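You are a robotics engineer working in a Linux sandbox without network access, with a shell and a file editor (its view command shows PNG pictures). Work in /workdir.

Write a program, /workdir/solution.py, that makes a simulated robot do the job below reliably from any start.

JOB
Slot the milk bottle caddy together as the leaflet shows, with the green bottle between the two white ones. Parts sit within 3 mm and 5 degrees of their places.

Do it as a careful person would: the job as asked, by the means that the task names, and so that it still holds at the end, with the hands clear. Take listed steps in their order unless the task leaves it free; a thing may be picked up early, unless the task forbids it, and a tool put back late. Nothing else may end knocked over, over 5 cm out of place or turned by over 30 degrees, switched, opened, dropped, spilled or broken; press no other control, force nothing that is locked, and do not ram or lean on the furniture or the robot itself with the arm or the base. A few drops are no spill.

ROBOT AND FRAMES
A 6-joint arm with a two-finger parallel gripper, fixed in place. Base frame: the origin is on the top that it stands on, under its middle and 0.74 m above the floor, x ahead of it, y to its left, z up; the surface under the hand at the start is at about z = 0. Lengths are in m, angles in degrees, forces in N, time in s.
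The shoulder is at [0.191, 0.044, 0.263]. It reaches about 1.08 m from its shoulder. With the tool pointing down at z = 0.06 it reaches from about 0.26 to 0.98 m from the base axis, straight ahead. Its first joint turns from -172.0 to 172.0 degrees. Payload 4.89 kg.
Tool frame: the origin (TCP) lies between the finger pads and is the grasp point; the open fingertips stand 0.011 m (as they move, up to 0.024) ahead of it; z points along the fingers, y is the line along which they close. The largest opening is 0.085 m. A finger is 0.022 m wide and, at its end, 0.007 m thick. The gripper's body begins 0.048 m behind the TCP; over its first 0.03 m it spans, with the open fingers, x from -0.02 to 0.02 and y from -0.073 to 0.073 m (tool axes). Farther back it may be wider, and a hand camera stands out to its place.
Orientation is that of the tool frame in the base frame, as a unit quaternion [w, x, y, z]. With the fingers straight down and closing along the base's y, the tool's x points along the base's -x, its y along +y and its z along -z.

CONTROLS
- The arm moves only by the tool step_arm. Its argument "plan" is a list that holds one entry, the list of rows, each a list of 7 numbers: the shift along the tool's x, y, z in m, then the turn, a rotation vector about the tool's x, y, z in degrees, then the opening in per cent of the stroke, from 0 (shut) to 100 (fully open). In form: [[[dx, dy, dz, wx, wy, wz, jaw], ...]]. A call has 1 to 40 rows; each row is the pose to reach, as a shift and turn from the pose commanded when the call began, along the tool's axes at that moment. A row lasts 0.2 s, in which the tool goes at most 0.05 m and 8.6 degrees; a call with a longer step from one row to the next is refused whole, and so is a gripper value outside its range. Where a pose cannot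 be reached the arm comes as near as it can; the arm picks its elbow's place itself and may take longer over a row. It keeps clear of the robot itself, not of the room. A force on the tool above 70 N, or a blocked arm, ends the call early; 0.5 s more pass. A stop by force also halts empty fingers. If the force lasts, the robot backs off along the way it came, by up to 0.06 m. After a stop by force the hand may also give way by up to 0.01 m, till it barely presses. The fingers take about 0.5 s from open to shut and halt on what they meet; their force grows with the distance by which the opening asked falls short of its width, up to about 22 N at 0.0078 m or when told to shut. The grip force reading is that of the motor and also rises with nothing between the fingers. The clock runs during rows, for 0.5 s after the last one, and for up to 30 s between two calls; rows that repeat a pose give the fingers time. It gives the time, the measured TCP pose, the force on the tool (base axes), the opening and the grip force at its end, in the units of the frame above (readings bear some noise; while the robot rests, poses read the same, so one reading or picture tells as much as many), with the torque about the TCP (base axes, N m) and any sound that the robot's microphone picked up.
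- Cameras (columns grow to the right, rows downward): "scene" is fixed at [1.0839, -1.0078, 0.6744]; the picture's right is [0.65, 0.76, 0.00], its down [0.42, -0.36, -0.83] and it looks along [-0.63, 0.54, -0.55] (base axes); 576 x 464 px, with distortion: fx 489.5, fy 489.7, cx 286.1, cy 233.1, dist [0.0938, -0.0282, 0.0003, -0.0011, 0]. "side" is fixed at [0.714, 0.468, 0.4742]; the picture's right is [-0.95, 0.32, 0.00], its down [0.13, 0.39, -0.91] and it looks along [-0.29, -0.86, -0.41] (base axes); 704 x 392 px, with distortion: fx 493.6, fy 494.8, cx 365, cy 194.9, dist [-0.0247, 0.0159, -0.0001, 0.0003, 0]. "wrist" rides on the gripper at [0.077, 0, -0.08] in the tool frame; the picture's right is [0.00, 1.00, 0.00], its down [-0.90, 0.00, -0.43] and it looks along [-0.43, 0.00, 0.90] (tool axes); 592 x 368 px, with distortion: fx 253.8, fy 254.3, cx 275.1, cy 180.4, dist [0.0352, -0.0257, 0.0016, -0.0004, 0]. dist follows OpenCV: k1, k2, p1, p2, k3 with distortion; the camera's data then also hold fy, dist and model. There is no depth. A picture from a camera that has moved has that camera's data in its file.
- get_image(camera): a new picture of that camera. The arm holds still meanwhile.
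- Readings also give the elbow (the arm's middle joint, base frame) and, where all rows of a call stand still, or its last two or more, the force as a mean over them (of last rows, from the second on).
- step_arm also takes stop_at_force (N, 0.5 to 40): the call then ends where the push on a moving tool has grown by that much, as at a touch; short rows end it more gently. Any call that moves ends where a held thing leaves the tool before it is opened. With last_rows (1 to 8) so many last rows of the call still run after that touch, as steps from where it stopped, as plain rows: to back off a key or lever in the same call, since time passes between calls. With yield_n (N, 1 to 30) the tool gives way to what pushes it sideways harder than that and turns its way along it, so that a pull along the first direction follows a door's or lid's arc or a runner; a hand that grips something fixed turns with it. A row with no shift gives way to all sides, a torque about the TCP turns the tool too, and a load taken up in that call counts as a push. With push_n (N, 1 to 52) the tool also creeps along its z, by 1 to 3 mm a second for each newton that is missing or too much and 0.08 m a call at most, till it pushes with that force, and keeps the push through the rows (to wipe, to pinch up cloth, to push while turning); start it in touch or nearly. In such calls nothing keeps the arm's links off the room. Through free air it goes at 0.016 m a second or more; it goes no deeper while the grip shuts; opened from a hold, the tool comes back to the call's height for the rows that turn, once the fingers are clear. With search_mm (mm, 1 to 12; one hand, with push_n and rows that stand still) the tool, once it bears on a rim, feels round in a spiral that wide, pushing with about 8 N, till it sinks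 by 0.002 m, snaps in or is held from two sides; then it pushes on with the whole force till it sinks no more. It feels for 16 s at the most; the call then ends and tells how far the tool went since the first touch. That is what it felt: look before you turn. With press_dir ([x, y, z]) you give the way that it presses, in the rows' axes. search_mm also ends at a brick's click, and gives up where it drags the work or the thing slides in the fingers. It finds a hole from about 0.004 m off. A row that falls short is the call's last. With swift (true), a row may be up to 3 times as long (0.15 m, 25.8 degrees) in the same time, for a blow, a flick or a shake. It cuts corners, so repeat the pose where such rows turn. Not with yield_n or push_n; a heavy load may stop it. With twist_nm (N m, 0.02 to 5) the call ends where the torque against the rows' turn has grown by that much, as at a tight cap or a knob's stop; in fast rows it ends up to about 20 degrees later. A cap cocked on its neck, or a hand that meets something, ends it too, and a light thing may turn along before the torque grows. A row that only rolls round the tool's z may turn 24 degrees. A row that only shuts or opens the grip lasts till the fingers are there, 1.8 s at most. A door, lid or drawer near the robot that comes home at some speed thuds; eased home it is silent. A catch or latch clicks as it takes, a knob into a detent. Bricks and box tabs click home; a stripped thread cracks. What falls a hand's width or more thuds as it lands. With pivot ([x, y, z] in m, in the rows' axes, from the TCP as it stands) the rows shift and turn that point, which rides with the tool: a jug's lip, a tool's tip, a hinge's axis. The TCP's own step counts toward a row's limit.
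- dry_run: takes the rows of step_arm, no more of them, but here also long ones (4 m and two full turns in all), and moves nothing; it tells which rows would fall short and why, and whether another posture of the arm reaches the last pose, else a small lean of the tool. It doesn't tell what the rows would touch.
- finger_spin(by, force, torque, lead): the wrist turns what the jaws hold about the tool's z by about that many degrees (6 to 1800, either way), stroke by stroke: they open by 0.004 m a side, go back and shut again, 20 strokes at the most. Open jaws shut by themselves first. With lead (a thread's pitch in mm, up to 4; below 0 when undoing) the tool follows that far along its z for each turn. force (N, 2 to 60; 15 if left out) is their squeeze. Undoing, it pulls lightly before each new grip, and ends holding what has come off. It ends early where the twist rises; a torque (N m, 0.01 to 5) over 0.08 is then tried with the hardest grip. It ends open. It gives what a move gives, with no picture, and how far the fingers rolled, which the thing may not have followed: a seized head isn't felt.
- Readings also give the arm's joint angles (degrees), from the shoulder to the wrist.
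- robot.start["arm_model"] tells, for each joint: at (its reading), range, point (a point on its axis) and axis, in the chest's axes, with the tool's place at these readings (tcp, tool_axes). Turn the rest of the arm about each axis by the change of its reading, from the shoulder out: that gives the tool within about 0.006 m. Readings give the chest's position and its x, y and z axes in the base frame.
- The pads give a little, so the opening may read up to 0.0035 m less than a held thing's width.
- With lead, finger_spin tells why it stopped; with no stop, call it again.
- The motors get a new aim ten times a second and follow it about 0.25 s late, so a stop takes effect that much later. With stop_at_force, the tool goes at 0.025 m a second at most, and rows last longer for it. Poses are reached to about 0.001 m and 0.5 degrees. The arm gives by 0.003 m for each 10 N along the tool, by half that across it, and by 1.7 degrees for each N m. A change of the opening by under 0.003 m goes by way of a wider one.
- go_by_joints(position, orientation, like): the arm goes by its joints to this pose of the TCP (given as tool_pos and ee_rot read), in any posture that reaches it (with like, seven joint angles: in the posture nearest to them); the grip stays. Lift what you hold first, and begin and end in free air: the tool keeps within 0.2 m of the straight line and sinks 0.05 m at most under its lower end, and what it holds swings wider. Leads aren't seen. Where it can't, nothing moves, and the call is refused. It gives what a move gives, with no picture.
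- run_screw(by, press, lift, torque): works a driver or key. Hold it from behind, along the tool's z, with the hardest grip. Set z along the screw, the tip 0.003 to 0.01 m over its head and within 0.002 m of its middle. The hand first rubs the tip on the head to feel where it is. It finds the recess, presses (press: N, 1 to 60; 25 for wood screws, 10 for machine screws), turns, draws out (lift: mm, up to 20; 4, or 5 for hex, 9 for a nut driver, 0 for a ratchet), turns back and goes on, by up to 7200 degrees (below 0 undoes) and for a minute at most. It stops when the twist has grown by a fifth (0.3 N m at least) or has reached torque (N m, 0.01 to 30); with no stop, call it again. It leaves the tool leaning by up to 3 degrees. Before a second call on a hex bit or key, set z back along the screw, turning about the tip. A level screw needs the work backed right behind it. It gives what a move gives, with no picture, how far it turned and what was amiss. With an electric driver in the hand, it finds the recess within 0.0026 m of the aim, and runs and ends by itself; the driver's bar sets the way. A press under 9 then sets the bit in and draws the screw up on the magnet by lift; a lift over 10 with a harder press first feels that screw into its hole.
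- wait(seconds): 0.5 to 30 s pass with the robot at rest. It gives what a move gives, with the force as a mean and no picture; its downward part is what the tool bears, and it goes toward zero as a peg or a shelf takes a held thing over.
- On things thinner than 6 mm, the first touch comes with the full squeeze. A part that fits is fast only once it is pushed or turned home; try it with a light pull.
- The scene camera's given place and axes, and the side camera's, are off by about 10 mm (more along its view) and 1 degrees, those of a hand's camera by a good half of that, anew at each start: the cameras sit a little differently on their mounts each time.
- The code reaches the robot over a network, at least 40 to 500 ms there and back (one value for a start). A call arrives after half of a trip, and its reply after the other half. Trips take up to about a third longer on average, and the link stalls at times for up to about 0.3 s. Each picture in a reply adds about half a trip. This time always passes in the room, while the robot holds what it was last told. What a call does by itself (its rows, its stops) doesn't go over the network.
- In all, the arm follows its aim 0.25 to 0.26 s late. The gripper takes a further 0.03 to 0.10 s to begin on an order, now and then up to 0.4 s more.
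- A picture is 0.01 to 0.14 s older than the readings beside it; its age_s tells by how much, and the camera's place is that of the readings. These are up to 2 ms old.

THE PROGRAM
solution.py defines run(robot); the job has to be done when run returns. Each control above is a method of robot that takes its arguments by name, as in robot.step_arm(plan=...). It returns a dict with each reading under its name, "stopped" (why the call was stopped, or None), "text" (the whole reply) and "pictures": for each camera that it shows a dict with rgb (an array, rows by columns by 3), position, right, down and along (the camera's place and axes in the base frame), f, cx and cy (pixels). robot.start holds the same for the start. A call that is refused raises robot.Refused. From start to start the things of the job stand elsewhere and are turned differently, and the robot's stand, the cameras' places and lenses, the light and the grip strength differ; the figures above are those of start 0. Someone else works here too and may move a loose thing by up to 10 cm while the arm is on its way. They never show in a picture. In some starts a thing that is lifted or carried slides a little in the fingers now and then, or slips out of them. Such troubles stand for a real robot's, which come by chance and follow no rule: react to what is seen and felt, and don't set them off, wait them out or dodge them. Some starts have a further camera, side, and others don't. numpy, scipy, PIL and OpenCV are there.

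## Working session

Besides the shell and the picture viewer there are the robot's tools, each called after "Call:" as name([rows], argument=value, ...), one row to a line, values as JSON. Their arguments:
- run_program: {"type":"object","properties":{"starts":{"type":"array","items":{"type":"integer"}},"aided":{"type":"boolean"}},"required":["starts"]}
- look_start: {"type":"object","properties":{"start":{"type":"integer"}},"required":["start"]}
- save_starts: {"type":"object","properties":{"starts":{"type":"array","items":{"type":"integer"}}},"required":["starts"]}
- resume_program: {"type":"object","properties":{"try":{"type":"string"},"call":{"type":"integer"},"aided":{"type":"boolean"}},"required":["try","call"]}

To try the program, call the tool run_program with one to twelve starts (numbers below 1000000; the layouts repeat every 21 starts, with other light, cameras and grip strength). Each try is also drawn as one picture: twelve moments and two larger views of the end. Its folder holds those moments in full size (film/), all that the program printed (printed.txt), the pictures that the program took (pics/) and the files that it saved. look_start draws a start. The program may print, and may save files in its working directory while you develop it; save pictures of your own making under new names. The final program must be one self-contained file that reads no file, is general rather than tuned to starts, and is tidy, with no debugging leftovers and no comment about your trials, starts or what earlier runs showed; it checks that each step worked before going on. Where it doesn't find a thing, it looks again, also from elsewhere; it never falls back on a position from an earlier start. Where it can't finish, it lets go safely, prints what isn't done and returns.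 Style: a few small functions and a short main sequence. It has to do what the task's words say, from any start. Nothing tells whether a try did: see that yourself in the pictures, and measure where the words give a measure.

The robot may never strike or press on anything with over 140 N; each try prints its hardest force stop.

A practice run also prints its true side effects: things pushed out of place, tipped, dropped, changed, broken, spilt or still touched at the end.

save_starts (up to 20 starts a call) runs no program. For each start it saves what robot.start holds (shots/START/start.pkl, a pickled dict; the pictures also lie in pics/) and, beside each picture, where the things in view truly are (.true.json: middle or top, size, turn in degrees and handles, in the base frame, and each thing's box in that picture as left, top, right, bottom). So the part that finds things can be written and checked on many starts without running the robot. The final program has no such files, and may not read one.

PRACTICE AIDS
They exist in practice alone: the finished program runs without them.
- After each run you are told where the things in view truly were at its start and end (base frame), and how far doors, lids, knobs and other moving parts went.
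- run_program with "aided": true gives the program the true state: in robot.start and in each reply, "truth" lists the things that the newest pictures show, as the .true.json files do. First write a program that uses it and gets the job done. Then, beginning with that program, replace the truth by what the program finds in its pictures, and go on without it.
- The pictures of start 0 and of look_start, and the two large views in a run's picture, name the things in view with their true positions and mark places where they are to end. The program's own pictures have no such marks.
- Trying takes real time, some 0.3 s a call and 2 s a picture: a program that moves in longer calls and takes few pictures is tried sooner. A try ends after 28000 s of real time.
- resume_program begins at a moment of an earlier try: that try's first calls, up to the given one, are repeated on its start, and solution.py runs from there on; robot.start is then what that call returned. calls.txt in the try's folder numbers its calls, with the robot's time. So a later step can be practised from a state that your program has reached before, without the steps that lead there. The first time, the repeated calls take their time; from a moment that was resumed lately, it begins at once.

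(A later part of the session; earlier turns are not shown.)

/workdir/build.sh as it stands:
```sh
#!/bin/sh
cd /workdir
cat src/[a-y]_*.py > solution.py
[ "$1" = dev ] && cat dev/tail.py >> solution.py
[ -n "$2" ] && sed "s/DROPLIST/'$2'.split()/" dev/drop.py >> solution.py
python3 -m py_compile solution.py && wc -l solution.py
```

```bash
cd /workdir; ps aux | grep research | head; cat /tmp/bash_jobs.1000/9b6155c449e9/stdout | tail; ./build.sh; cat solution.py | sed -n 1,560p
```

```text
agent     7352  0.0  0.0   4320  2668 ?        S    07:10   0:00 grep research
1426 solution.py
"""Slots the milk bottle caddy together: floor, end boards, side rails, bottles, handle.

Every part is found by fitting its edges to pictures of the wrist camera, whose
place on the hand is first measured on the caddy's floor. Poses are 4 x 4 matrices.
"""
from collections import namedtuple
from contextlib import suppress
from copy import copy
from functools import lru_cache
from itertools import combinations, product, takewhile

import cv2
import numpy as np
from numpy.linalg import inv
from scipy.sparse.csgraph import dijkstra
from scipy.spatial.transform import Rotation


# ---------------------------------------------------------------- poses

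UP = np.array([0, 0, 1.0])


def pose(p=(0, 0, 0), R=np.eye(3)):
    T = np.eye(4)
    T[:3, :3], T[:3, 3] = R, p
    return T


def mm(x=0.0, y=0.0, z=0.0):
    return pose(np.array([x, y, z]) / 1000)


def turn(axis, degrees):
    return pose(R=cv2.Rodrigues(np.radians(degrees) * np.eye(3)['xyz'.index(axis)])[0])


def twist(v):
    """The pose for a shift (m) and a rotation vector (rad)."""
    return pose(v[:3], cv2.Rodrigues(np.array(v[3:6], float))[0])


def rotvec(T):
    return Rotation.from_matrix(T[:3, :3]).as_rotvec()


def apply(T, X):
    return X @ T[:3, :3].T + T[:3, 3]


def length(v):
    return np.linalg.norm(v, axis=-1)


def unit(v):
    return v / np.maximum(length(v), 1e-12)[..., None]


def ramp(x, low, high):
    return np.clip((x - low) / (high - low), 0, 1)


# ---------------------------------------------------------------- the parts' shapes (mm)

def mirrored(half):
    return half + [(-x, y) for x, y in half[::-1]]


def bar_outline(height, notch):
    return mirrored([(92.6, 0), (92.6, notch), (105.4, notch), (105.4, 0), (120, 0),
                     (120, height - 3), (117, height)])


def rim_edges(outline, level, side, hole=False):
    """Samples along the edge of a flat face: point, tangent, both faces' normals, sharpness."""
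    rows, corners = [], np.c_[outline, np.full(len(outline), level)]
    for a, b in zip(corners, np.roll(corners, -1, 0)):
        along, count = unit(b - a), max(1, round(length(b - a) / 4))
        wall = np.cross(along, (0, 0, -1 if hole else 1))
        rows += [[*(a + (b - a) * (i + 0.5) / count), *along, 0, 0, side, *wall, 1] for i in range(count)]
    return rows


def plate_edges(outline, low, high):
    rows = rim_edges(outline, low, -1) + rim_edges(outline, high, 1)
    corners = np.c_[outline, np.zeros(len(outline))]
    for a, b, c in zip(np.roll(corners, 1, 0), corners, np.roll(corners, -1, 0)):
        if np.cross(b - a, c - b)[2] > 0:
            walls = unit(np.cross([b - a, c - b], (0, 0, 1)))
            rows += [[*b[:2], z, 0, 0, 1, *walls.ravel(), 1] for z in np.linspace(low + 2, high - 2, 3)]
    return rows


def upright_edges(outline, thickness):
    rows = np.array(plate_edges(outline, -thickness / 2, thickness / 2))
    return np.c_[apply(turn('x', 90), rows[:, :12].reshape(-1, 3)).reshape(-1, 12), rows[:, 12]]


def hole_edges(outline):
    """A bevelled rim shows its top where the eye looks over it, and its foot where the eye sees the wall."""
    top = np.array(rim_edges(outline, 18, 1, hole=True))
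    foot, wall = top.copy(), top[:, 9:12]
    foot[:, :3], foot[:, 6:9], top[:, 12] = top[:, :3] + 0.7 * wall - (0, 0, 1.6), wall, 0.5
    return [*top, *foot]


def floor_edges():
    rows = plate_edges(mirrored([(120, -47), (120, 47)]), 0, 18)
    circle = 27.2 * np.exp(2j * np.pi * np.arange(30) / 30)
    for x in (-60, 0, 60):
        rows += hole_edges(np.c_[circle.real + x, circle.imag])
    for x in (-99, 99):
        rows += hole_edges(np.add(mirrored([(7, -26), (7, 26)]), (x, 0)))
    return rows


def bottle_edges():
    profile = np.array([(0, 0), (22, 0), (25.2, 3), (25.2, 56), (24, 64), (17.5, 79), (17.5, 100), (14, 100), (14, 90)])
    steps = np.diff(profile, axis=0)
    normals = unit(np.c_[steps[:, 1], np.zeros(len(steps)), -steps[:, 0]])
    rows = [[r, 0, z, 0, 1, 0, *normals[i], *normals[i + 1], z == 100]
            for i, (r, z) in enumerate(profile[1:-1]) if z != 79]
    for (r, z), step, n in list(zip(profile, steps, normals))[2:5]:
        facets = [apply(turn('z', a), n) for a in (-5, 5)]
        count = round(length(step) / 4)
        rows += [[r + s * step[0], 0, z + s * step[1], *unit(np.insert(step, 1, 0)), *facets[0], *facets[1], 0]
                 for s in (np.arange(count) + 0.5) / count]
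    rows = np.array(rows)
    return np.vstack([np.c_[apply(turn('z', a), rows[:, :12].reshape(-1, 3)).reshape(-1, 12), rows[:, 12]]
                      for a in range(0, 360, 10)])


def box(x, y, z, rounding=0):
    """A box from its ranges: middle, half sizes and the radius of its upright corners, in m."""
    ranges = np.array([x, y, z])
    return np.r_[ranges.mean(1), np.ptp(ranges, axis=1) / 2, rounding] / 1000


BOARD_OUTLINE = mirrored([(25, 0), (25, 12), (47, 12), (47, 64), (38, 64), (38, 44), (29, 44), (29, 66),
                          (18, 100), (18, 143), (15, 146), (6.4, 146), (6.4, 130)])
EDGES = {'floor': np.array(floor_edges()), 'board': upright_edges(BOARD_OUTLINE, 12),
         'rail': upright_edges(bar_outline(40, 20), 8.3), 'handle': upright_edges(bar_outline(22, 10), 12.2),
         'bottle': bottle_edges(), 'tray': np.array(rim_edges(mirrored([(135, -155), (135, 155)]), 14, 1))}
BOXES = {
    'floor': [box((-120, 120), (-47, 47), (0, 18))],
    'board': [box(x, (-6, 6), z) for x, z in [
        ((-25, 25), (0, 12)), ((-47, 47), (12, 44)), ((-47, -38), (44, 64)), ((38, 47), (44, 64)),
        ((-29, 29), (44, 70)), ((-24, 24), (70, 90)), ((-18, 18), (90, 146))]],
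    'rail': [box((-120, 120), (-4, 4), (0, 40))],
    'handle': [box((-120, 120), (-6, 6), (0, 22))],
    'bottle': [box((-25, 25), (-25, 25), (0, 72), 25), box((-18, 18), (-18, 18), (72, 100), 18)],
    'blocks': [box((x - 8, x + 8), (-13, 13), (0, 14)) for x in (-60, 60)],
    'tray': [box((x - 7, x + 7), (-155, 155), (0, 14)) for x in (-132, 132)]
    + [box((-135, 135), (y - 7, y + 7), (0, 14)) for y in (-152, 152)],
    'leaflet': [box((-215, 215), (-2, 2), (0, 330))],
    'stand': [box((-200, 175), (-225, 225), (0, 120)), box((-165, -35), (-235, -105), (0, 1500), 65)],
}
MIDDLE = {'floor': mm(z=9), 'board': mm(z=60), 'rail': mm(z=20), 'handle': mm(z=11), 'bottle': mm(z=50), 'tray': mm()}


@lru_cache(None)
def part_balls(kind):
    """Balls (x, y, z, radius) that fill a part."""
    balls = []
    for b in BOXES[kind]:
        r = b[3:6].min()
        axes = [np.linspace(c - h + r, c + h - r, int(2 * (h - r) / max(r, 0.012)) + 1 + (h > r))
                for c, h in zip(b[:3], b[3:6])]
        balls += [(*p, r) for p in product(*axes)]
    return np.array(balls)


def moved(T, balls):
    return np.c_[apply(T, balls[:, :3]), balls[:, 3]]


def room(balls, parts):
    """The gap between each ball and the nearest part or the table."""
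    return np.min([balls[:, 2]] + [p.distance(balls[:, :3]) for p in parts], axis=0) - balls[:, 3]


class Part:
    def __init__(self, kind, T, colour=None):
        self.kind, self.T, self.colour, self.boxes = kind, T, colour, np.array(BOXES[kind])

    def at(self, T):
        return Part(self.kind, T, self.colour)

    @property
    def middle(self):
        return (self.T @ MIDDLE[self.kind])[:3, 3]

    @property
    def lying(self):
        return self.T[2, 2] < 0.7

    @property
    def balls(self):
        return moved(self.T, part_balls(self.kind))

    def distance(self, X):
        """Signed distance of points from the part."""
        b = self.boxes
        q = np.abs(apply(inv(self.T), X)[:, None] - b[:, :3]) - b[:, 3:6]
        flat = q[..., :2] + b[:, 6:]
        d = np.stack([length(np.maximum(flat, 0)) + np.minimum(flat.max(-1), 0) - b[:, 6], q[..., 2]], -1)
        return (length(np.maximum(d, 0)) + np.minimum(d.max(-1), 0)).min(1)

    def overlaps(self, others):
        """Whether more of the part is inside the others than their joints account for."""
        balls = self.balls
        depth = np.min([balls[:, 3]] + [p.distance(balls[:, :3]) for p in others], axis=0)
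        return (1 - ramp(depth / balls[:, 3], -1, 1)).mean() > 0.17

    def hides(self, X, eye, grow):
        """Whether the part, grown by this much, stands between the eye and the points."""
        b, back = self.boxes, inv(self.T)
        half = b[:, 3:6] + grow - 0.25 * b[:, 6:] * (1, 1, 0)
        start, ray = apply(back, eye), apply(back, X)[:, None] - apply(back, eye) + 1e-9
        a, c = (b[:, :3] - half - start) / ray, (b[:, :3] + half - start) / ray
        enter, leave = np.minimum(a, c).max(-1), np.maximum(a, c).min(-1)
        return ((enter < leave) & (enter < 1) & (leave > 0)).any(1)


def tip(gap):
    """How far the fingertips stand ahead of the tool point at this opening."""
    return np.sqrt(0.057 ** 2 - (gap / 2 - 0.005) ** 2) - 0.0322


@lru_cache(None)
def hand_balls(gap):
    """The gripper and its camera as balls (x, y, z, radius) in the tool's frame."""
    g, t = gap * 500, tip(gap) * 1000
    side = [(x, g + 3.5, t - 3.5 - z, 3.5) for x in (-7.5, 0, 7.5) for z in (0, 7)]
    side += [(x, g + 6.5, t - z, 6.5) for x in (-5, 5) for z in (13, 22, 31)]
    side += [(x, g + 7, t - 44, 8) for x in (-7, 7)]
    side += [(0, y, z, 9) for y, z in np.linspace((g + 22, t - 47), (60, -78), 6)]
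    side += [(x, y, z, 8) for x in (-12, 12) for y, z in np.linspace((g + 6, t - 52), (16, -56), 3)]
    side += [(0, 22, -68, 21), (0, 45, -84, 14), (-43, 8, -88, 12), (-43, 8, -105, 12), (77, 4, -96, 20)]
    body = [(0, 0, z, 40) for z in range(-115, -260, -24)] + [(50, 0, -112, 10)]
    return np.array(side + [(x, -y, z, r) for x, y, z, r in side] + body) / 1000


# ---------------------------------------------------------------- seeing

MOUNT = mm(76.6, 0, -80) @ turn('y', -25.46) @ turn('z', 90)
Trace = namedtuple('Trace', 'view points pixels normals offsets weights')


class View:
    """A picture of the wrist camera. Its given place is corrected by `fix`."""

    def __init__(self, picture, gap, fix, white=None):
        axes = np.array([picture['right'], picture['down'], picture['along']]).T
        self.given = pose(picture['position'], Rotation.from_matrix(axes).as_matrix())
        self.focal = np.array([picture['f'], picture['fy']])
        self.centre, self.dist = np.array([picture['cx'], picture['cy']]), np.array(picture['dist'])
        self.raw, self.gap, self.held = picture['rgb'], max(gap, 0), []
        self.adjust(fix, np.full(3, 160) if white is None else white)

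    def adjust(self, fix, white):
        self.T, self.rgb = self.given @ fix, (self.raw / white).astype(np.float32)
        self.clear = np.ones(self.raw.shape[:2], np.float32)
        balls = hand_balls(round(self.gap, 3))
        X = apply(self.given @ inv(MOUNT), balls[:, :3])
        for u, depth, r in zip(self.project(X), apply(inv(self.T), X)[:, 2], balls[:, 3]):
            if depth > 0.04:
                cv2.circle(self.clear, u.astype(int).tolist(), int(self.focal[0] * (r + 0.002) / depth), 0, -1)

    def project(self, X, camera=None):
        q = apply(inv(self.T if camera is None else camera), X)
        x, y = np.moveaxis(q[..., :2] / np.maximum(q[..., 2:], 1e-4), -1, 0)
        k1, k2, p1, p2, k3 = self.dist
        r = np.minimum(x * x + y * y, 2.5)
        g = 1 + r * (k1 + r * (k2 + r * k3)) + 2 * np.clip(p1 * y + p2 * x, -0.01, 0.01)
        return np.stack([x * g + p2 * r, y * g + p1 * r], -1) * self.focal + self.centre

    def colours(self, u):
        return cv2.remap(self.rgb, u.astype(np.float32), None, cv2.INTER_CUBIC, borderMode=cv2.BORDER_REPLICATE)

    def shows(self, u):
        inside = ((u > 2) & (u < np.array(self.clear.shape[::-1]) - 3)).all(-1)
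        column, row = np.moveaxis(np.where(inside[..., None], u, 0).astype(int), -1, 0)
        return inside & (self.clear[row, column] > 0)


def table_colour(views):
    pixels = np.vstack([v.raw[:200:4, ::4].reshape(-1, 3) for v in views]).astype(float)
    light = pixels.sum(1)
    return np.median(pixels[(light > np.percentile(light, 55)) & (light < np.percentile(light, 90))], axis=0)


def likeness(rgb, colour):
    """From 0 to 1: how well pixels, scaled so that the table is white, suit a part's colour."""
    r, g, b = np.moveaxis(np.maximum(rgb, 0), -1, 0)
    warm, green = (r - b) / (r + b + 0.04), (2 * g - r - b) / (2 * g + r + b + 0.08)
    if colour == 'green':
        return ramp(green, 0.04, 0.1)
    if colour == 'dark':
        return ramp(g, 0.75, 0.55) * ramp(warm, 0.2, 0.1)
    if colour == 'white':
        return ramp(warm, 0.2, 0.13) * ramp(green, 0.07, 0.04) * ramp(g, 0.15, 0.3) * (0.5 + ramp(warm, 0, 0.03) / 2)
    return ramp(warm, 0.08, 0.2)


def visible_edges(part, eye):
    """Points and tangents (part's frame) of the edges that face the eye; on its outline, also the way out."""
    X, along, first, second, sharp = np.split(EDGES[part.kind], [3, 6, 9, 12], axis=1)
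    rays = unit(apply(inv(part.T), eye) - X / 1000)
    facing = np.sort([(first * rays).sum(1), (second * rays).sum(1)], axis=0)
    grazing = 0.1 * sharp[:, 0]
    outline = (facing[0] < grazing) & (facing[1] > grazing)
    keep = outline | (facing[0] > grazing) & (sharp[:, 0] == 1)
    out = unit(first + second)
    return ((X - 0.3 * sharp * out) / 1000)[keep], along[keep], (out * outline[:, None])[keep]


def trace(view, part, others, reach):
    """Looks across each visible edge of a part, up to `reach` pixels, for steps in colour."""
    eye = view.T[:3, 3]
    X, along, out = visible_edges(part, eye)
    W = apply(part.T, X)
    keep = view.shows(view.project(W)) & ~part.hides(W, eye, -0.002)
    for other in others + view.held:
        keep &= ~other.hides(W, eye, 0.0005)
    if keep.sum() < 3:
        return None
    W, along, out = W[keep], along[keep] @ part.T[:3, :3].T, out[keep] @ part.T[:3, :3].T
    u = view.project(W)
    t = unit(view.project(W + 1e-4 * along) - u)
    n = t[:, ::-1] * (1, -1)
    n *= np.where(((view.project(W + 1e-4 * out) - u) * n).sum(1) < 0, -1, 1)[:, None]
    s = np.arange(-reach - 2, reach + 2.1, 0.5)
    strip = np.mean([view.colours((u + k * t)[:, None] + s[:, None] * n[:, None]) for k in (-1, 0, 1)], axis=0)
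    slope = length(strip[:, 2:] - strip[:, :-2])
    before, here, after = slope[:, 2:-4], slope[:, 3:-3], slope[:, 4:-2]
    offsets = s[4:-4] + 0.25 * (before - after) / np.minimum(before - 2 * here + after, -1e-6)
    alike = likeness(strip, part.colour)
    beyond = np.where(out.any(1)[:, None], 1 - 0.5 * alike[:, 8:], alike[:, 8:])
    weights = ((here > before) & (here >= after)) * here ** 2 / (here ** 2 + 0.07 ** 2) * alike[:, :-8] * beyond
    best = np.argsort(-weights, axis=1)[:, :4]
    return Trace(view, W, u, n, np.take_along_axis(offsets, best, 1), np.take_along_axis(weights, best, 1))


def agreement(traces, width=0.8):
    """The share of the expected edges that are seen in their place."""
    seen = [(t.weights * np.exp(-0.5 * (t.offsets / width) ** 2)).max(1) for t in traces if t]
    return np.concatenate(seen).sum() / (sum(map(len, seen)) + 15) if seen else 0.0


def best_step(traces, predict, now, widths, starts):
    """Moves the unknowns (in standard deviations of their prior) to where the edges agree best."""
    J = np.vstack([np.array([((predict(t, 0.01 * e) - t.pixels) * t.normals).sum(1) / 0.01
                             for e in np.eye(len(now))]).T for t in traces])
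    every = len(J) // 400 + 1 if starts > 1 else 1
    offsets, weights = (np.vstack(a)[::every] for a in ([t.offsets for t in traces], [t.weights for t in traces]))
    J, trust = J[::every], every / 1.5 ** 2
    steps = np.random.default_rng(0).normal(size=(starts, len(now))) * (np.arange(starts) > 0)[:, None]
    for width in widths:
        w = weights * np.exp(-0.5 * ((offsets - (steps @ J.T)[..., None]) / width) ** 2)
        support = w.max(-1).sum(-1) * every / 3 - ((steps + now) ** 2).sum(1) / 2
        w = w ** 2 / (w.sum(-1, keepdims=True) + 0.05) * trust
        A = (J.T * w.sum(-1)[:, None]) @ J + np.eye(len(now))
        steps = np.linalg.solve(A, ((w * offsets).sum(-1) @ J - now)[..., None])[..., 0]
    return now + steps[support.argmax()]


def fit(parts, views, others, spread, frame=None, reach=10):
    """The rigid motion that best lays parts on their edges in the views, and their agreement there.

    `spread` tells how far they may have shifted (mm) along and turned (degrees) about the axes of `frame`.
    """
    frame = pose(parts[0].middle) if frame is None else frame
    scale, now = np.r_[np.divide(spread[:3], 1000), np.radians(spread[3:])], np.zeros(6)

    def motion(d):
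        return frame @ twist(d * scale) @ inv(frame)

    def traces(pixels):
        group = [p.at(motion(now) @ p.T) for p in parts]
        found = [trace(v, p, others + [q for q in group if q is not p], pixels) for v in views for p in group]
        return [t for t in found if t]

    def predict(t, d):
        return t.view.project(apply(motion(now + d) @ inv(motion(now)), t.points))

    rounds = (reach, (3, 2, 2, 1.5, 1.5, 1, 1, 1), 60), (3, (1.2, 1, 0.8, 0.8), 1), (2, (0.7, 0.7, 0.7), 1)
    for pixels, widths, starts in rounds:
        found = traces(pixels)
        if found:
            now = best_step(found, predict, now, widths, starts)
    return motion(now), agreement(traces(2))


def calibrate(floor, views, others, fix, white):
    """Fits the camera's place on the hand together with the floor's pose. Returns the new `fix`."""
    scale = np.r_[0.006, 0.006, 0.008, np.radians([0.7] * 3), 0.015, 0.015, 0.0003, np.radians([0.02, 0.02, 3])]
    start, now = floor.T, np.zeros(12)

    def unknowns(d):
        return fix @ twist((d * scale)[:6]), start @ twist((d * scale)[6:])

    def predict(t, d):
        camera, T = unknowns(now + d)
        return t.view.project(apply(T @ inv(floor.T), t.points), t.view.given @ camera)

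    for pixels, starts in ((24, 60), (10, 20), (4, 1), (2, 1), (2, 1)):
        found = [t for t in (trace(v, floor, others, pixels) for v in views) if t]
        now = best_step(found, predict, now, np.geomspace(pixels / 3, max(0.7, pixels / 12), 10), starts)
        camera, floor.T = unknowns(now)
        for view in views:
            view.adjust(camera, white)
    return camera


# ---------------------------------------------------------------- finding things

CELL = 0.002
SEEN = 0.27
TABLE = (0.1, 0.62, -1.06, 0.16)
FLAT = turn('x', 90)
# How a part rests, and how else it can after a fall: its pose, and the height (mm) of the outline seen from above.
RESTS = {'floor': [(mm(), 18)], 'tray': [(mm(), 14)], 'board': [(mm(z=6) @ FLAT, 12)],
         'rail': [(mm(), 40), (mm(z=4) @ FLAT, 8), (mm(z=3) @ turn('x', 45), 31)],
         'handle': [(mm(), 22), (mm(z=6) @ FLAT, 12)],
         'bottle': [(mm(), 100), (mm(z=25) @ FLAT, 25)]}


def level_grid(area, level, cell):
    x, y = np.meshgrid(np.arange(*area[:2], cell), np.arange(*area[2:], cell), indexing='ij')
    return np.dstack([x, y, np.full_like(x, level)])


def edge_maps(views, colour, grid):
    """For 24 directions: how clearly a thing of this colour ends that way at each cell of a level grid."""
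    maps, total = np.zeros((24, *grid.shape[:2]), np.float32), 0
    for view in views:
        u = view.project(grid)
        weight = (view.shows(u) * (unit(view.T[:3, 3] - grid)[..., 2] ** 3)).astype(np.float32)
        rgb = cv2.GaussianBlur(view.colours(u), (0, 0), 0.6)
        gx, gy = np.gradient(rgb, axis=(0, 1))
        xx, yy, xy = ((a * b).sum(-1) for a, b in ((gx, gx), (gy, gy), (gx, gy)))
        alike, gain = likeness(rgb, colour), weight / (xx + yy + 0.05 ** 2)
        for k, a in enumerate(np.radians(np.arange(0, 360, 15, dtype=np.float32))):
            inside = np.roll(alike, (round(1.2 * np.cos(a)), round(1.2 * np.sin(a))), (0, 1))
            maps[k] += np.maximum((xx - yy) * np.cos(2 * a) + 2 * xy * np.sin(2 * a), 0) * gain * inside
        total = total + weight
    return [cv2.GaussianBlur(m / (total + 0.3), (0, 0), 0.8) for m in maps]


def guesses(views, part, level, area, count):
    """The best places and turns for the outline, at height `level`, of a part that rests over the origin."""
    grid, pad = level_grid(area, level, CELL), 105
    maps = [np.pad(m, pad) for m in edge_maps(views, part.colour, grid)]
    X, _, out = visible_edges(part, np.array([0, 0, 10.0]))
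    X, out = apply(part.T, X), out @ part.T[:3, :3].T
    keep = np.flatnonzero((abs(X[:, 2] - level) < 0.003) & (length(out[:, :2]) > 0.3))
    keep = keep[::len(keep) // 90 + 1]
    spots, ways = (X[keep, :2] @ (1, 1j)) / CELL, np.angle(out[keep, :2] @ (1, 1j), deg=True)
    upright = part.T[2, 2] > 0.9
    best, yaws = np.zeros(grid.shape[:2]), np.zeros(grid.shape[:2])
    for yaw in range(0, 360 if not upright else 1 if part.kind == 'bottle' else 180, 2):
        score = np.zeros(grid.shape[:2], np.float32)
        for spot, way in zip(spots * np.exp(1j * np.radians(yaw)) + pad * (1 + 1j), ways + yaw):
            i, j = round(spot.real), round(spot.imag)
            score += maps[round(way / 15) % 24][i:i + score.shape[0], j:j + score.shape[1]]
        yaws, best = np.where(score > best, yaw, yaws), np.maximum(score, best)
    peaks = np.argwhere((best > 0) & (best == cv2.dilate(best, np.ones((13, 13)))))
    peaks = sorted(map(tuple, peaks), key=lambda at: -best[at])[:count]
    return [part.at(pose(grid[at] * (1, 1, 0)) @ turn('z', yaws[at]) @ part.T) for at in peaks]


def exposure(part, views, others):
    """How many of a part's edge points the views should show."""
    return sum(len(t.points) for t in (trace(view, part, others, 1) for view in views) if t)


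def best_views(views, part, others):
    def worth(view):
        return exposure(part, [view], others) * unit(view.T[:3, 3] - part.middle)[2] ** 2
    return sorted(views, key=worth, reverse=True)[:3]


def resting(views, kind, colour, area=TABLE, supports=(2,), fallen=False):
    """Guesses at where parts of a kind rest, on supports of these heights (mm)."""
    parts = []
    for (T, level), support in product(RESTS[kind] if fallen else RESTS[kind][:1], supports):
        T = pose(-(T @ MIDDLE[kind])[:3, 3] * (1, 1, 0)) @ mm(z=support) @ T
        parts += guesses(views, Part(kind, T, colour), (support + level) / 1000, area, 6)
    return parts


def both_ways(parts):
    """The parts, and each bar among them once more with its notches on the other side."""
    bars = [p for p in parts if p.kind in ('rail', 'handle')]
    return parts + [p.at(p.T @ MIDDLE[p.kind] @ turn('y', 180) @ inv(MIDDLE[p.kind])) for p in bars]


def confirmed(parts, views, others, spread=(4, 4, 3, 1, 1, 2)):
    """Those guesses that the pictures bear out and that lie apart from all else, fitted, the clearest first."""
    rated, found = [], []
    for part in parts:
        near = best_views(views, part, others)
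        motion, score = fit([part], near, others, spread)
        if score > SEEN:
            likely = 0.97 if part.T[2, 2] < -0.5 else 1
            rated.append((likely * score * exposure(part, near, others) ** 0.5, part.at(motion @ part.T)))
    for _, part in sorted(rated, key=lambda r: -r[0]):
        if not part.overlaps([p for p in others + found if p.kind in EDGES and p.kind != 'tray']):
            found.append(part)
    return found


def printed_points(views):
    """Points in space where features match between two views."""
    sift, seen, points = cv2.SIFT_create(), [], [np.zeros((0, 3))]
    for view in views:
        spots, marks = sift.detectAndCompute(view.raw, view.clear.astype(np.uint8))
        if len(spots) > 2:
            flat = (np.array([s.pt for s in spots]) - view.centre) / view.focal
            flat = cv2.undistortPoints(flat[:, None], np.eye(3), view.dist)[:, 0]
            seen.append((view.T[:3, 3], unit(np.c_[flat, np.ones(len(flat))]) @ view.T[:3, :3].T, marks))
    for (p, rays_p, marks_p), (q, rays_q, marks_q) in combinations(seen, 2):
        pairs = [a for a, b in cv2.BFMatcher().knnMatch(marks_p, marks_q, 2) if a.distance < 0.75 * b.distance]
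        a, b = rays_p[[m.queryIdx for m in pairs]], rays_q[[m.trainIdx for m in pairs]]
        n = np.cross(a, b)
        reach = (np.cross(q - p, b) * n).sum(1) / np.maximum(length(n), 0.1) ** 2
        points.append((p + reach[:, None] * a)[(abs(unit(n) @ (q - p)) < 0.005) & (length(n) > 0.1) & (reach > 0.1)])
    return np.vstack(points)


def find_leaflet(views):
    """The leaning sheet as an obstacle, wide enough for wherever its unseen sides may end."""
    X = printed_points(views)
    X = X[(X[:, 2] > 0.03) & (X[:, 2] < 0.3)]
    rng, best = np.random.default_rng(0), X[:0]
    for _ in range(2000 if len(X) > 20 else 0):
        a, b, c = rng.choice(X, 3, replace=False)
        n = unit(np.cross(b - a, c - a))
        near = X[abs((X - a) @ n) < 0.005]
        if 0.4 < abs(n[2]) < 0.8 and len(near) > len(best):
            best = near
    if len(best) < 20:
        return None
    middle = best.mean(0)
    normal = np.linalg.svd(best - middle, full_matrices=False)[2][2]
    normal *= -np.sign(normal[2])
    across = unit(np.cross(normal, (0, 0, 1)))
    slope = np.cross(across, normal)
    leaflet = Part('leaflet', pose(middle - slope * middle[2] / slope[2], np.array([across, normal, slope]).T))
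    low, high = np.percentile((best - middle) @ across, (1, 99))
    leaflet.T = leaflet.T @ pose(((low + high) / 2, 0, 0))
    leaflet.boxes[0, 3] = max(0.215, 0.4 - (high - low) / 2)
    return leaflet


# ---------------------------------------------------------------- ways for the arm

SHOULDER = np.array([0.06, 0, 0.263])
STAND = Part('stand', np.eye(4))
```

```bash
cd /workdir; sed -n 560,1000p solution.py
```

```text
STAND = Part('stand', np.eye(4))
HUBS = [(0.45, -0.25, 0.32), (0.45, -0.45, 0.28), (0.36, -0.58, 0.32)]  # where the arm turns the hand with ease
Grasp = namedtuple('Grasp', 'T width cost')
Way = namedtuple('Way', 'cost grasp stage')


class Trouble(Exception):
    """A step went wrong and may be tried again."""


class NoWay(Trouble):
    """The arm cannot get to a pose."""


class Stuck(Exception):
    """The job cannot be finished."""


def tool(yaw, lean):
    """The fingers pointing down; a positive lean raises the camera's side."""
    return turn('z', yaw) @ turn('y', 180 + lean)


def away(T):
    """The way that the open hand leaves a part: as near to upward as the pads allow."""
    closing = T[:3, 1]
    return -T[:3, 2] if abs(closing[2]) > 0.9 else unit(UP - closing[2] * closing)


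def backed(T, distance):
    return pose(away(T) * distance / 1000) @ T


def sight(target, R, distance):
    """The tool's pose, turned about as R is, that shows a point in the middle of the camera's free view."""
    return pose(target) @ R @ pose((0, 0, -distance)) @ turn('y', 10) @ pose(-MOUNT[:3, 3])


def arm(T):
    """Wrist and forearm as balls, the hand's heading unwound, and the margin to the joints' limits."""
    z = T[:3, 2]
    wrist = T[:3, 3] - 0.242 * z - SHOULDER
    first = np.arctan2(wrist[1], wrist[0]) - np.arcsin(min(1, 0.134 / np.hypot(*wrist[:2])))
    across = np.array([-np.sin(first), np.cos(first), 0])
    back = unit(np.cross(across, z))
    bend = wrist + 0.1 * back
    fore = bend - 0.127 * across
    reach = length(fore)
    along = (0.425 ** 2 - 0.392 ** 2 + reach ** 2) / (2 * reach)
    elbow = (along * fore + np.sqrt(max(0, 0.425 ** 2 - along ** 2)) * np.cross(fore, across)) / reach
    links = np.vstack([np.linspace(wrist - 0.015 * back, bend + 0.015 * back, 4),
                       np.linspace(bend, fore - 0.02 * across, 4), np.linspace(fore, elbow, 8)]) + SHOULDER
    last = -np.degrees(np.arctan2(back @ T[:3, 1], back @ T[:3, 0]))
    rough = np.degrees(first) - last
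    heading = rough + (np.degrees(np.arctan2(-T[0, 1] - T[1, 0], T[1, 1] - T[0, 0])) - rough + 180) % 360 - 180
    upper = np.linspace(SHOULDER, SHOULDER + elbow, 8) + 0.138 * across
    camera = apply(T, MOUNT[:3, 3])
    apart = min(length(upper - T[:3, 3]).min() - 0.16, length(upper - camera).min() - 0.11, reach - 0.165)
    margin = min((173 - abs(last)) / 10, (0.816 - reach) / 0.018, (0.94 - abs(across @ z)) / 0.1, apart / 0.04)
    return np.c_[links, np.full(len(links), 0.043)], heading, margin


def slack(poses, gap, parts, held=None, gripping=False):
    """For each pose, the clearance as a share of what is wanted: 1 is ample, 0 touches."""
    hand, balls, margins = hand_balls(round(max(gap, 0), 3)), [], []
    finger = (hand[:, 3] < 0.0085) & gripping
    if held:
        hand = np.vstack([hand, moved(held.T, part_balls(held.kind))])
        finger = np.r_[finger, np.zeros(len(hand) - len(finger), bool)]
    for T in poses:
        links, _, margin = arm(T)
        balls.append(np.vstack([moved(T, hand) + np.outer(finger, (0, 0, 0.003, 0)), links]))
        margins.append(margin)
    wanted = np.r_[np.where(finger, 0.004, 0.015), np.full(len(links), 0.04)]
    return np.minimum(margins, (room(np.vstack(balls), parts + [STAND]).reshape(len(poses), -1) / wanted).min(1))


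def blend(A, B):
    """The poses from A (0) to B (1), turning the way that the last joint can, and the angle between them."""
    a, b = arm(A)[1], arm(B)[1]
    start, end = turn('z', -a) @ pose(R=A[:3, :3]), turn('z', -b) @ pose(R=B[:3, :3])
    tilt = np.r_[0, 0, 0, rotvec(inv(start) @ end)]

    def at(s):
        return pose(A[:3, 3] + s * (B - A)[:3, 3]) @ turn('z', a + s * (b - a)) @ start @ twist(s * tilt)
    return at, abs(b - a) + np.degrees(length(tilt))


def between(A, B, step, degrees):
    at, angle = blend(A, B)
    count = int(max(length((B - A)[:3, 3]) / step, angle / degrees)) + 1
    return [at((i + 1) / count) for i in range(count)]


def fragile(part):
    """Whether a part is to be carried as low as can be."""
    return part is not None and part.kind == 'bottle'


def waypoints(A, B):
    """Poses by way of which the tool might go from A to B."""
    at, rng, low = blend(A, B)[0], np.random.default_rng(0), min(A[2, 3], B[2, 3])
    poses = [mm(z=z) @ T for T in (A, B) for z in (25, 60, 110, 170)]
    poses += [pose(hub, T[:3, :3]) for T in (A, B) for hub in HUBS]
    poses += [pose((*T[:2, 3], low), T[:3, :3]) for T in map(at, np.linspace(0.2, 1, 9))]
    for s, r, inward, up in rng.uniform((0, -0.3, -0.08, 0), (1, 1.3, 0.2, 0.2), (60, 4)):
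        p = at(s)[:3, 3]
        poses.append(pose(p - inward * unit(p * (1, 1, 0)) + (0, 0, up), at(np.clip(r, 0, 1))[:3, :3]))
    return poses


def route(A, B, gap, parts, held):
    """The corners of a short way from A to B that keeps clear of the parts."""
    corners = waypoints(A, B)
    corners = [A, B] + [T for T, s in zip(corners, slack(corners, gap, parts, held)) if s > 0.5]
    first, last = slack([A, B], gap, parts, held)
    least = min(0.15, first - 0.02, max(0, last - 0.02))
    places = np.array([np.r_[T[:3, 3], 0.003 * arm(T)[1], 0.17 * T[:3, 2]] for T in corners])
    cost, checked = length(places[:, None] - places) + 0.05, set()
    if fragile(held):
        height = places[:, 2] - places[:, 2].min()
        cost += 8 * (height[:, None] + height) * length(places[:, None, :2] - places[:, :2])
    for _ in range(400):
        total, before = dijkstra(cost, indices=0, return_predecessors=True)
        way = [1]
        while way[0]:
            way.insert(0, before[way[0]])
        legs = set(zip(way, way[1:])) - checked
        if not legs:
            break
        for i, j in legs:
            s = slack(between(corners[i], corners[j], 0.015, 4), gap, parts, held)
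            cost[i, j] += 0.5 * (np.maximum(1 - s, 0) ** 2).sum() + 1000 * (s.min() < least)
        checked |= legs
    if legs or total[1] > 1000:
        raise NoWay('the arm has no clear way')
    return [corners[i] for i in way[1:]]


@lru_cache(None)
def grasps(kind):
    """The ways to hold a part, with the tool's pose in the part's frame."""
    def grasp(tips, yaw, lean, width, cost, past=0):
        return Grasp(tips @ tool(yaw, lean) @ mm(z=past - 1000 * tip(width / 1000)), width / 1000, cost)

    def flatwise(x, z, thickness, lean):
        """Places for the fingertips, coming at either face, that keep just off what the part lies on."""
        y = 1.5 - thickness / 2 + 11 * np.sin(np.radians(abs(lean) % 90))
        return [turn('z', face) @ mm(x, y, z) @ turn('x', -90) for face in (0, 180)]

    if kind == 'board':
        return [grasp(tips, -90, lean, 36, abs(lean) / 500)
                for lean in (0, -20, 15, 45, 90, -35, 7) for tips in flatwise(0, 113, 12, lean)]
    if kind == 'bottle':
        return [grasp(mm(z=z), yaw, lean, width, abs(lean) / 150, past=10) for yaw in range(0, 360, 15)
                for z, width, leans in ((93.5, 35, (0, 15, 30, 45, 60, 90, -45)), (46, 50, (45, 60, 90, -45, -60)))
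                for lean in leans]
    thickness, height, depths = (8, 40, (7, 20)) if kind == 'rail' else (12, 22, (3.5, 9))
    return [g for x, yaw in product((0, -25, 25), (0, 180)) for g in (
        *(grasp(mm(x, 0, z + lean / 5), yaw, lean, thickness, (abs(x) + abs(lean - 12)) / 75 + z / 40)
          for lean in (12, 0, 25, 40) for z in depths),
        *(grasp(tips, yaw, lean, height, (abs(x) + abs(lean)) / 75)
          for lean in (0, 12, -12) for tips in flatwise(x, height / 2, thickness, lean)))]


def swings(part, T):
    """Whether a part is heavy enough, and held far enough from its middle, to swing when the tool lifts it."""
    return part.kind == 'bottle' and length((T[:3, 3] - part.middle)[:2]) > 0.035


class Planner:
    """Rates ways to move a part among the other things, shunning poses of the tool that have failed."""

    def __init__(self, part, others, failed):
        self.part, self.others, self.failed, self.rated = part, others, failed, {}

    def strain(self, place, grasp):
        """0 where the hand is at ease holding the part in this pose and leaving it; infinite where it has no room."""
        T = place @ grasp.T
        key = (T.round(4) + 0.0).tobytes()
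        if key not in self.rated:
            tilt, roll = T[2, 2], abs(T[2, 1])
            usable = tilt < 0.1 and (roll < 0.5 or place[2, 2] < 0.9)
            ease = slack([T, backed(T, 40)], grasp.width + 0.016, self.others, gripping=True).min() if usable else 0
            failures = sum(length((T - F)[:3, 3]) < 0.015 and length(rotvec(inv(F) @ T)) < 0.15 for F in self.failed)
            awkward = 2.5 * ramp(tilt, -0.68, -0.3) + roll + 3 * swings(self.part.at(place), T) + 0.7 * failures
            self.rated[key] = max(0, 1 / ease - 1) + awkward if ease > 0.05 else np.inf
        return self.rated[key]

    def best_goal(self, grasp, goals, hand):
        """The best goal for the part in this grasp, from this pose of the hand."""
        costs = [self.strain(T, grasp) + abs(arm(T @ grasp.T)[1] - arm(hand)[1]) / 2000 for T in goals]
        if min(costs) == np.inf:
            raise NoWay(f'the hand has no room to put the {self.part.kind} down')
        return goals[np.argmin(costs)]

    def best_drag(self, random):
        """The tool's pose with its shut fingers on top of the part, and a shift that gives the part more room.

        A bar that stands upside down is drawn sideways, which lays it flat.
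        """
        part, balls = self.part, self.part.balls

        def openness(shift):
            X = np.vstack([apply(pose(share * shift[:3, 3]), balls[:, :3]) for share in (0.3, 1)])
            gaps = np.min([p.distance(X) for p in self.others + [STAND]] + [TABLE[1] - 0.06 - X[:, 0]], axis=0)
            tipping = (part.T[2, 2] < -0.9) * abs(shift[:3, 3] @ part.T[:3, 1]) / 0.1
            return tipping - np.exp(-gaps / 0.015).mean() + random.uniform(0, 0.02)

        shift = max((turn('z', a) @ mm(45) @ turn('z', -a) for a in range(0, 360, 30)), key=openness)
        near = balls[np.argsort(length(balls[:, :3] - part.middle))[:5]]
        poses = [pose(ball[:3] + ball[3] * UP) @ tool(yaw, lean) @ pose((0, 0, -tip(0)))
                 for lean in (0, 20, 40) for ball in near for yaw in range(0, 360, 30)]
        ease = np.minimum(slack(poses, 0, self.others), slack([shift @ T for T in poses], 0, self.others))
        if ease.max() < 0.1:
            raise Stuck(f'the hand cannot get at the {part.colour} {part.kind}')
        return poses[np.minimum(ease, 0.5).argmax()], shift

    def way(self, goals, stages):
        """The cost of the best way to a goal, its first grasp, and its first stage if it has one."""
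        holds, poses = grasps(self.part.kind), [self.part.T] + goals + [T for _, T in stages]
        strain = np.array([[self.strain(T, grasp) for grasp in holds] for T in poses])
        moves = strain[:, None] + strain + [grasp.cost + 1 for grasp in holds]
        if self.part.kind == 'bottle':
            moves[[self.part.at(T).lying for T in poses], 1:1 + len(goals)] = np.inf
        extra = [0] * (1 + len(goals)) + [cost for cost, _ in stages]
        total, before = dijkstra(moves.min(-1) + extra, indices=0, return_predecessors=True)
        first = last = 1 + total[1:1 + len(goals)].argmin()
        while before[first] > 0:
            first = before[first]
        return Way(total[last], holds[moves[0, first].argmin()], poses[first] if first > len(goals) else None)


# ---------------------------------------------------------------- the hand

class Hand:
    def __init__(self, robot):
        self.robot, self.reply, self.opening = robot, robot.start, 0.085
        self.bias, self.fix, self.white = np.eye(4), np.eye(4), None

    @property
    def T(self):
        w, x, y, z = self.reply['ee_rot']
        return pose(self.reply['tool_pos'], Rotation.from_quat([x, y, z, w]).as_matrix()) @ self.bias

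    @property
    def gap(self):
        return self.reply['finger_gap']

    def look(self):
        """A new view. The camera's given place also corrects the reading of the tool's pose."""
        view = View(self.robot.get_image(camera='wrist')['pictures']['wrist'], self.gap, self.fix, self.white)
        self.bias = self.bias @ inv(self.T) @ view.given @ inv(MOUNT)
        return view

    def follow(self, path, **options):
        """Moves through the poses. Returns why it was stopped, if it was."""
        while path:
            steps = [inv(self.T) @ T for T in path[:40]]
            rows = [[*S[:3, 3].tolist(), *np.degrees(rotvec(S)).tolist(), self.opening / 0.00085] for S in steps]
            rows = list(takewhile(lambda row: length(row[3:6]) < 150, rows))
            self.reply, path = self.robot.step_arm(plan=[rows], **options), path[len(rows):]
            if self.reply['stopped']:
                return self.reply['stopped']
        return None

    def move(self, T, step=0.015):
        stopped = self.follow(between(self.T, T, step, 6))
        if stopped:
            raise Trouble(stopped)
        if length((T - self.T)[:3, 3]) > 0.01:
            raise NoWay('the arm fell short')

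    def rise(self, height):
        self.move(mm(z=height) @ self.T, 0.008)

    def feel(self, shift, force):
        """Shifts slowly until something resists."""
        self.follow(between(self.T, shift @ self.T, 0.002, 1), stop_at_force=force)

    def over(self, T, up=UP):
        """How far (mm) the tool is above a pose."""
        return 1000 * (self.T - T)[:3, 3] @ up

    def settle(self, T, points, up=UP):
        """Goes to a pose and trims it until these points, which ride with the tool, are right over their places."""
        self.move(T, 0.008)
        for tolerance in np.linspace(0.0004, 0.0008, 8):
            miss = (apply(T, points) - apply(self.T, points)) @ (np.eye(3) - np.outer(up, up))
            if length(miss).max() < tolerance:
                break
            self.move(T if length(miss - miss.mean(0)).max() > 0.0004 else pose(miss.mean(0)) @ self.T)

    def open(self, opening):
        self.opening = min(opening, 0.085)
        self.follow([self.T] * 2)

    def grips(self, grasp):
        return self.opening == 0 and abs(self.gap - grasp.width) < 0.004


# ---------------------------------------------------------------- the job

# The leaflet's steps after the floor: the part, its colour and its seats on the floor.
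STEPS = [('board', 'walnut', [mm(x, 0, 6) @ turn('z', 90) for x in (-99, 99)]),
         ('rail', 'white', [mm(0, y, 30) for y in (-33.5, 33.5)]),
         ('bottle', 'white', [mm(x, 0, 6) for x in (-60, 60)]),
         ('bottle', 'green', [mm(z=6)]),
         ('handle', 'oak', [mm(z=127)])]
# Heights (mm) over its place at which a part is carried, is lined up, counts as in, and may be let go of to look;
# and the points that must line up.
Entry = namedtuple('Entry', 'hover lined_up seated caught points')
ENTRY = {'board': Entry(40, 16, 4, 7, [(-25, 0, 0), (25, 0, 0)]),
         'rail': Entry(90, 52, 9, 15, [(-99, 0, 20), (99, 0, 20)]),
         'bottle': Entry(85, 19, 5, 8, [(0, 0, 0)]),
         'handle': Entry(55, 34, 6, 12, [(-99, 0, 10), (99, 0, 10)]),
         'lying': Entry(35, 10, 4, 12, [(0, 0, 30)]),
         'tilted': Entry(40, 15, 4, 8, [(-99, 0, 0), (99, 0, 0)])}
# Where a bar is left, in the notches on top of the end boards, to be taken in another grasp; and where it may slip to.
# Left tilted there, a bar that lay flat is rolled upright in two goes.
PERCHES = {'rail': [mm(10, 2.1, 146.3) @ turn('x', 32), mm(z=116)], 'handle': [mm(10, 5.3, 150.6) @ turn('x', 52)]}
SLIPPED = [mm(10, 0, 137) @ turn('x', tilt) for tilt in (-20, 0, 20)]
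NUDGES = [(0, 0), (0, 0), (1.3, 0), (-1.3, 0), (0, 1.3), (0, -1.3), (2.5, 0), (-2.5, 0), (0, 2.5), (0, -2.5)]
# Points on the table, with the yaw, lean and distance from which the survey looks at them.
SURVEY = [(0.34, -0.78, 35, 0, 0.42), (0.44, -0.68, 35, 0, 0.42), (0.2, -0.62, 0, 30, 0.5), (0.41, -0.48, 0, 0, 0.42),
          (0.2, -0.42, 0, 30, 0.5), (0.31, -0.28, 0, 0, 0.42), (0.42, -0.16, 0, 0, 0.42), (0.34, -0.02, 0, 0, 0.42)]
# How far (mm, degrees) things may be off: lying on the table, and sliding or swinging between the pads.
LEVEL = np.array([4, 4, 0.3, 0.03, 0.03, 2])
SHIFT = (3, 3, 2, 1, 1, 2)
SLIDE = {'board': (3, 0.4, 3, 0.5, 5, 0.5), 'bottle': (2, 0.4, 3, 1, 3, 0.01),
         'rail': (1, 0.3, 7, 0.3, 0.5, 0.3), 'handle': (1, 0.3, 5, 0.3, 0.5, 0.3)}


def alike_poses(kind, T):
    return [T @ turn('z', yaw) for yaw in range(0, 360, 15 if kind == 'bottle' else 180)]


def misfit(part, T):
    """How far (m) a part is out of a pose, or of one just like it. Seeming a little too low does not count."""
    X = part_balls(part.kind)[:, :3]
    off = np.array([apply(part.T, X) - apply(U, X) for U in alike_poses(part.kind, T)])
    return length(off - np.clip(off, -0.003, 0) * UP).max(1).min()


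def around(place):
    return place[0] - 0.2, place[0] + 0.2, place[1] - 0.2, place[1] + 0.2


def fall(part):
    """The shift that brings a part straight down to the table."""
    return pose(-UP * room(part.balls, []).min())


class Scene:
    """Keeps track of the things on the table and moves the hand among them."""

    def __init__(self, robot):
        self.hand, self.random = Hand(robot), np.random.default_rng(0)
        self.caddy, self.loose, self.holders, self.views = [], [], [], []
        # Until the leaflet is found, the hand keeps out of the whole back of the table.
        self.leaflets = [Part('leaflet', mm(280, y, 0) @ turn('z', 90) @ turn('x', -30)) for y in (-400, -700)]
        self.held = self.grasp = self.taken_from = None
        self.spots, self.failed = [], []

    @property
    def floor(self):
        return self.caddy[0]

    def things(self, *but):
        return [p for p in self.caddy + self.loose + self.holders + self.leaflets if p not in but]

    def carried(self, T=np.eye(4)):
        """The held part with the tool at this pose."""
        return self.held and self.held.at(T @ inv(self.grasp.T))

    def check_grip(self):
        if self.held:
            self.held.T = self.hand.T @ inv(self.grasp.T)
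            if not self.hand.grips(self.grasp):
                raise Trouble(f'the {self.held.kind} slipped out of the fingers')

    def move(self, T, step=0.015):
        self.hand.move(T, step)
        self.check_grip()

    def go(self, T):
        for corner in route(self.hand.T, T, self.hand.gap, self.things(self.held), self.carried()):
            self.move(corner, 0.015 if self.held else 0.03)

    def look(self):
        view = self.hand.look()
        self.check_grip()
        view.held = [self.carried(self.hand.T)] if self.held else []
        return view

    def look_from(self, poses):
        """A view from the first of these poses that has room."""
        ease = slack(poses, self.hand.gap, self.things(self.held), self.carried())
        for best in np.argsort(-np.minimum(ease, 1), kind='stable')[:4]:
            with suppress(NoWay):
                self.go(poses[best])
                return self.look()
        raise NoWay('the camera cannot be brought into place')

    def tour(self, stations):
        """A view from each station that the arm can get to. A station is a choice of poses."""
        views = []
        for poses in stations:
            with suppress(NoWay):
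                views.append(self.look_from(poses))
        if not views:
            raise NoWay('the camera cannot be brought into place')
        return views

    def look_around(self, place, yaws, distance):
        """Views of a place from several sides."""
        return self.tour([sight(place, tool(yaw + aside, lean), distance + farther)
                          for asides in ((0, 20, -20, 45, -45), (80, -80, 120, -120))
                          for farther in (0, 0.06) for aside in asides for lean in (20, 5, -15)] for yaw in yaws)

    def look_aside(self, part, hover):
        """A view from beside a pose of the tool, where most of a part shows past the hand and what it holds."""
        lens, heading = self.views[-1], turn('z', arm(hover)[1])

        def shown(T):
            camera = T @ MOUNT @ self.hand.fix
            X = apply(part.T, visible_edges(part, camera[:3, 3])[0])
            u = lens.project(X, camera)
            blocking = self.things(part, self.held) + ([self.carried(T)] if self.held else [])
            hidden = np.any([p.hides(X, camera[:3, 3], 0) for p in blocking], axis=0)
            return (lens.shows(u) & (u[:, 1] < 200) & ~hidden).sum() / length(camera[:3, 3] - part.middle) ** 0.5

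        def shown_from_near(T):
            way = (T - self.hand.T)[:3, 3]
            return shown(T) * np.exp(-(length(way) + 2 * way[2]) / 0.2)

        shifts, worth = product((-70, 0, 70), (-110, -60, 60, 110), (20, 70)), shown
        if fragile(self.held):
            shifts, worth = product(range(-60, 181, 60), range(-180, 181, 60), (-55, -20, 20)), shown_from_near
        poses = [heading @ mm(*shift) @ inv(heading) @ hover for shift in shifts]
        return self.look_from(sorted(poses, key=worth, reverse=True))
```

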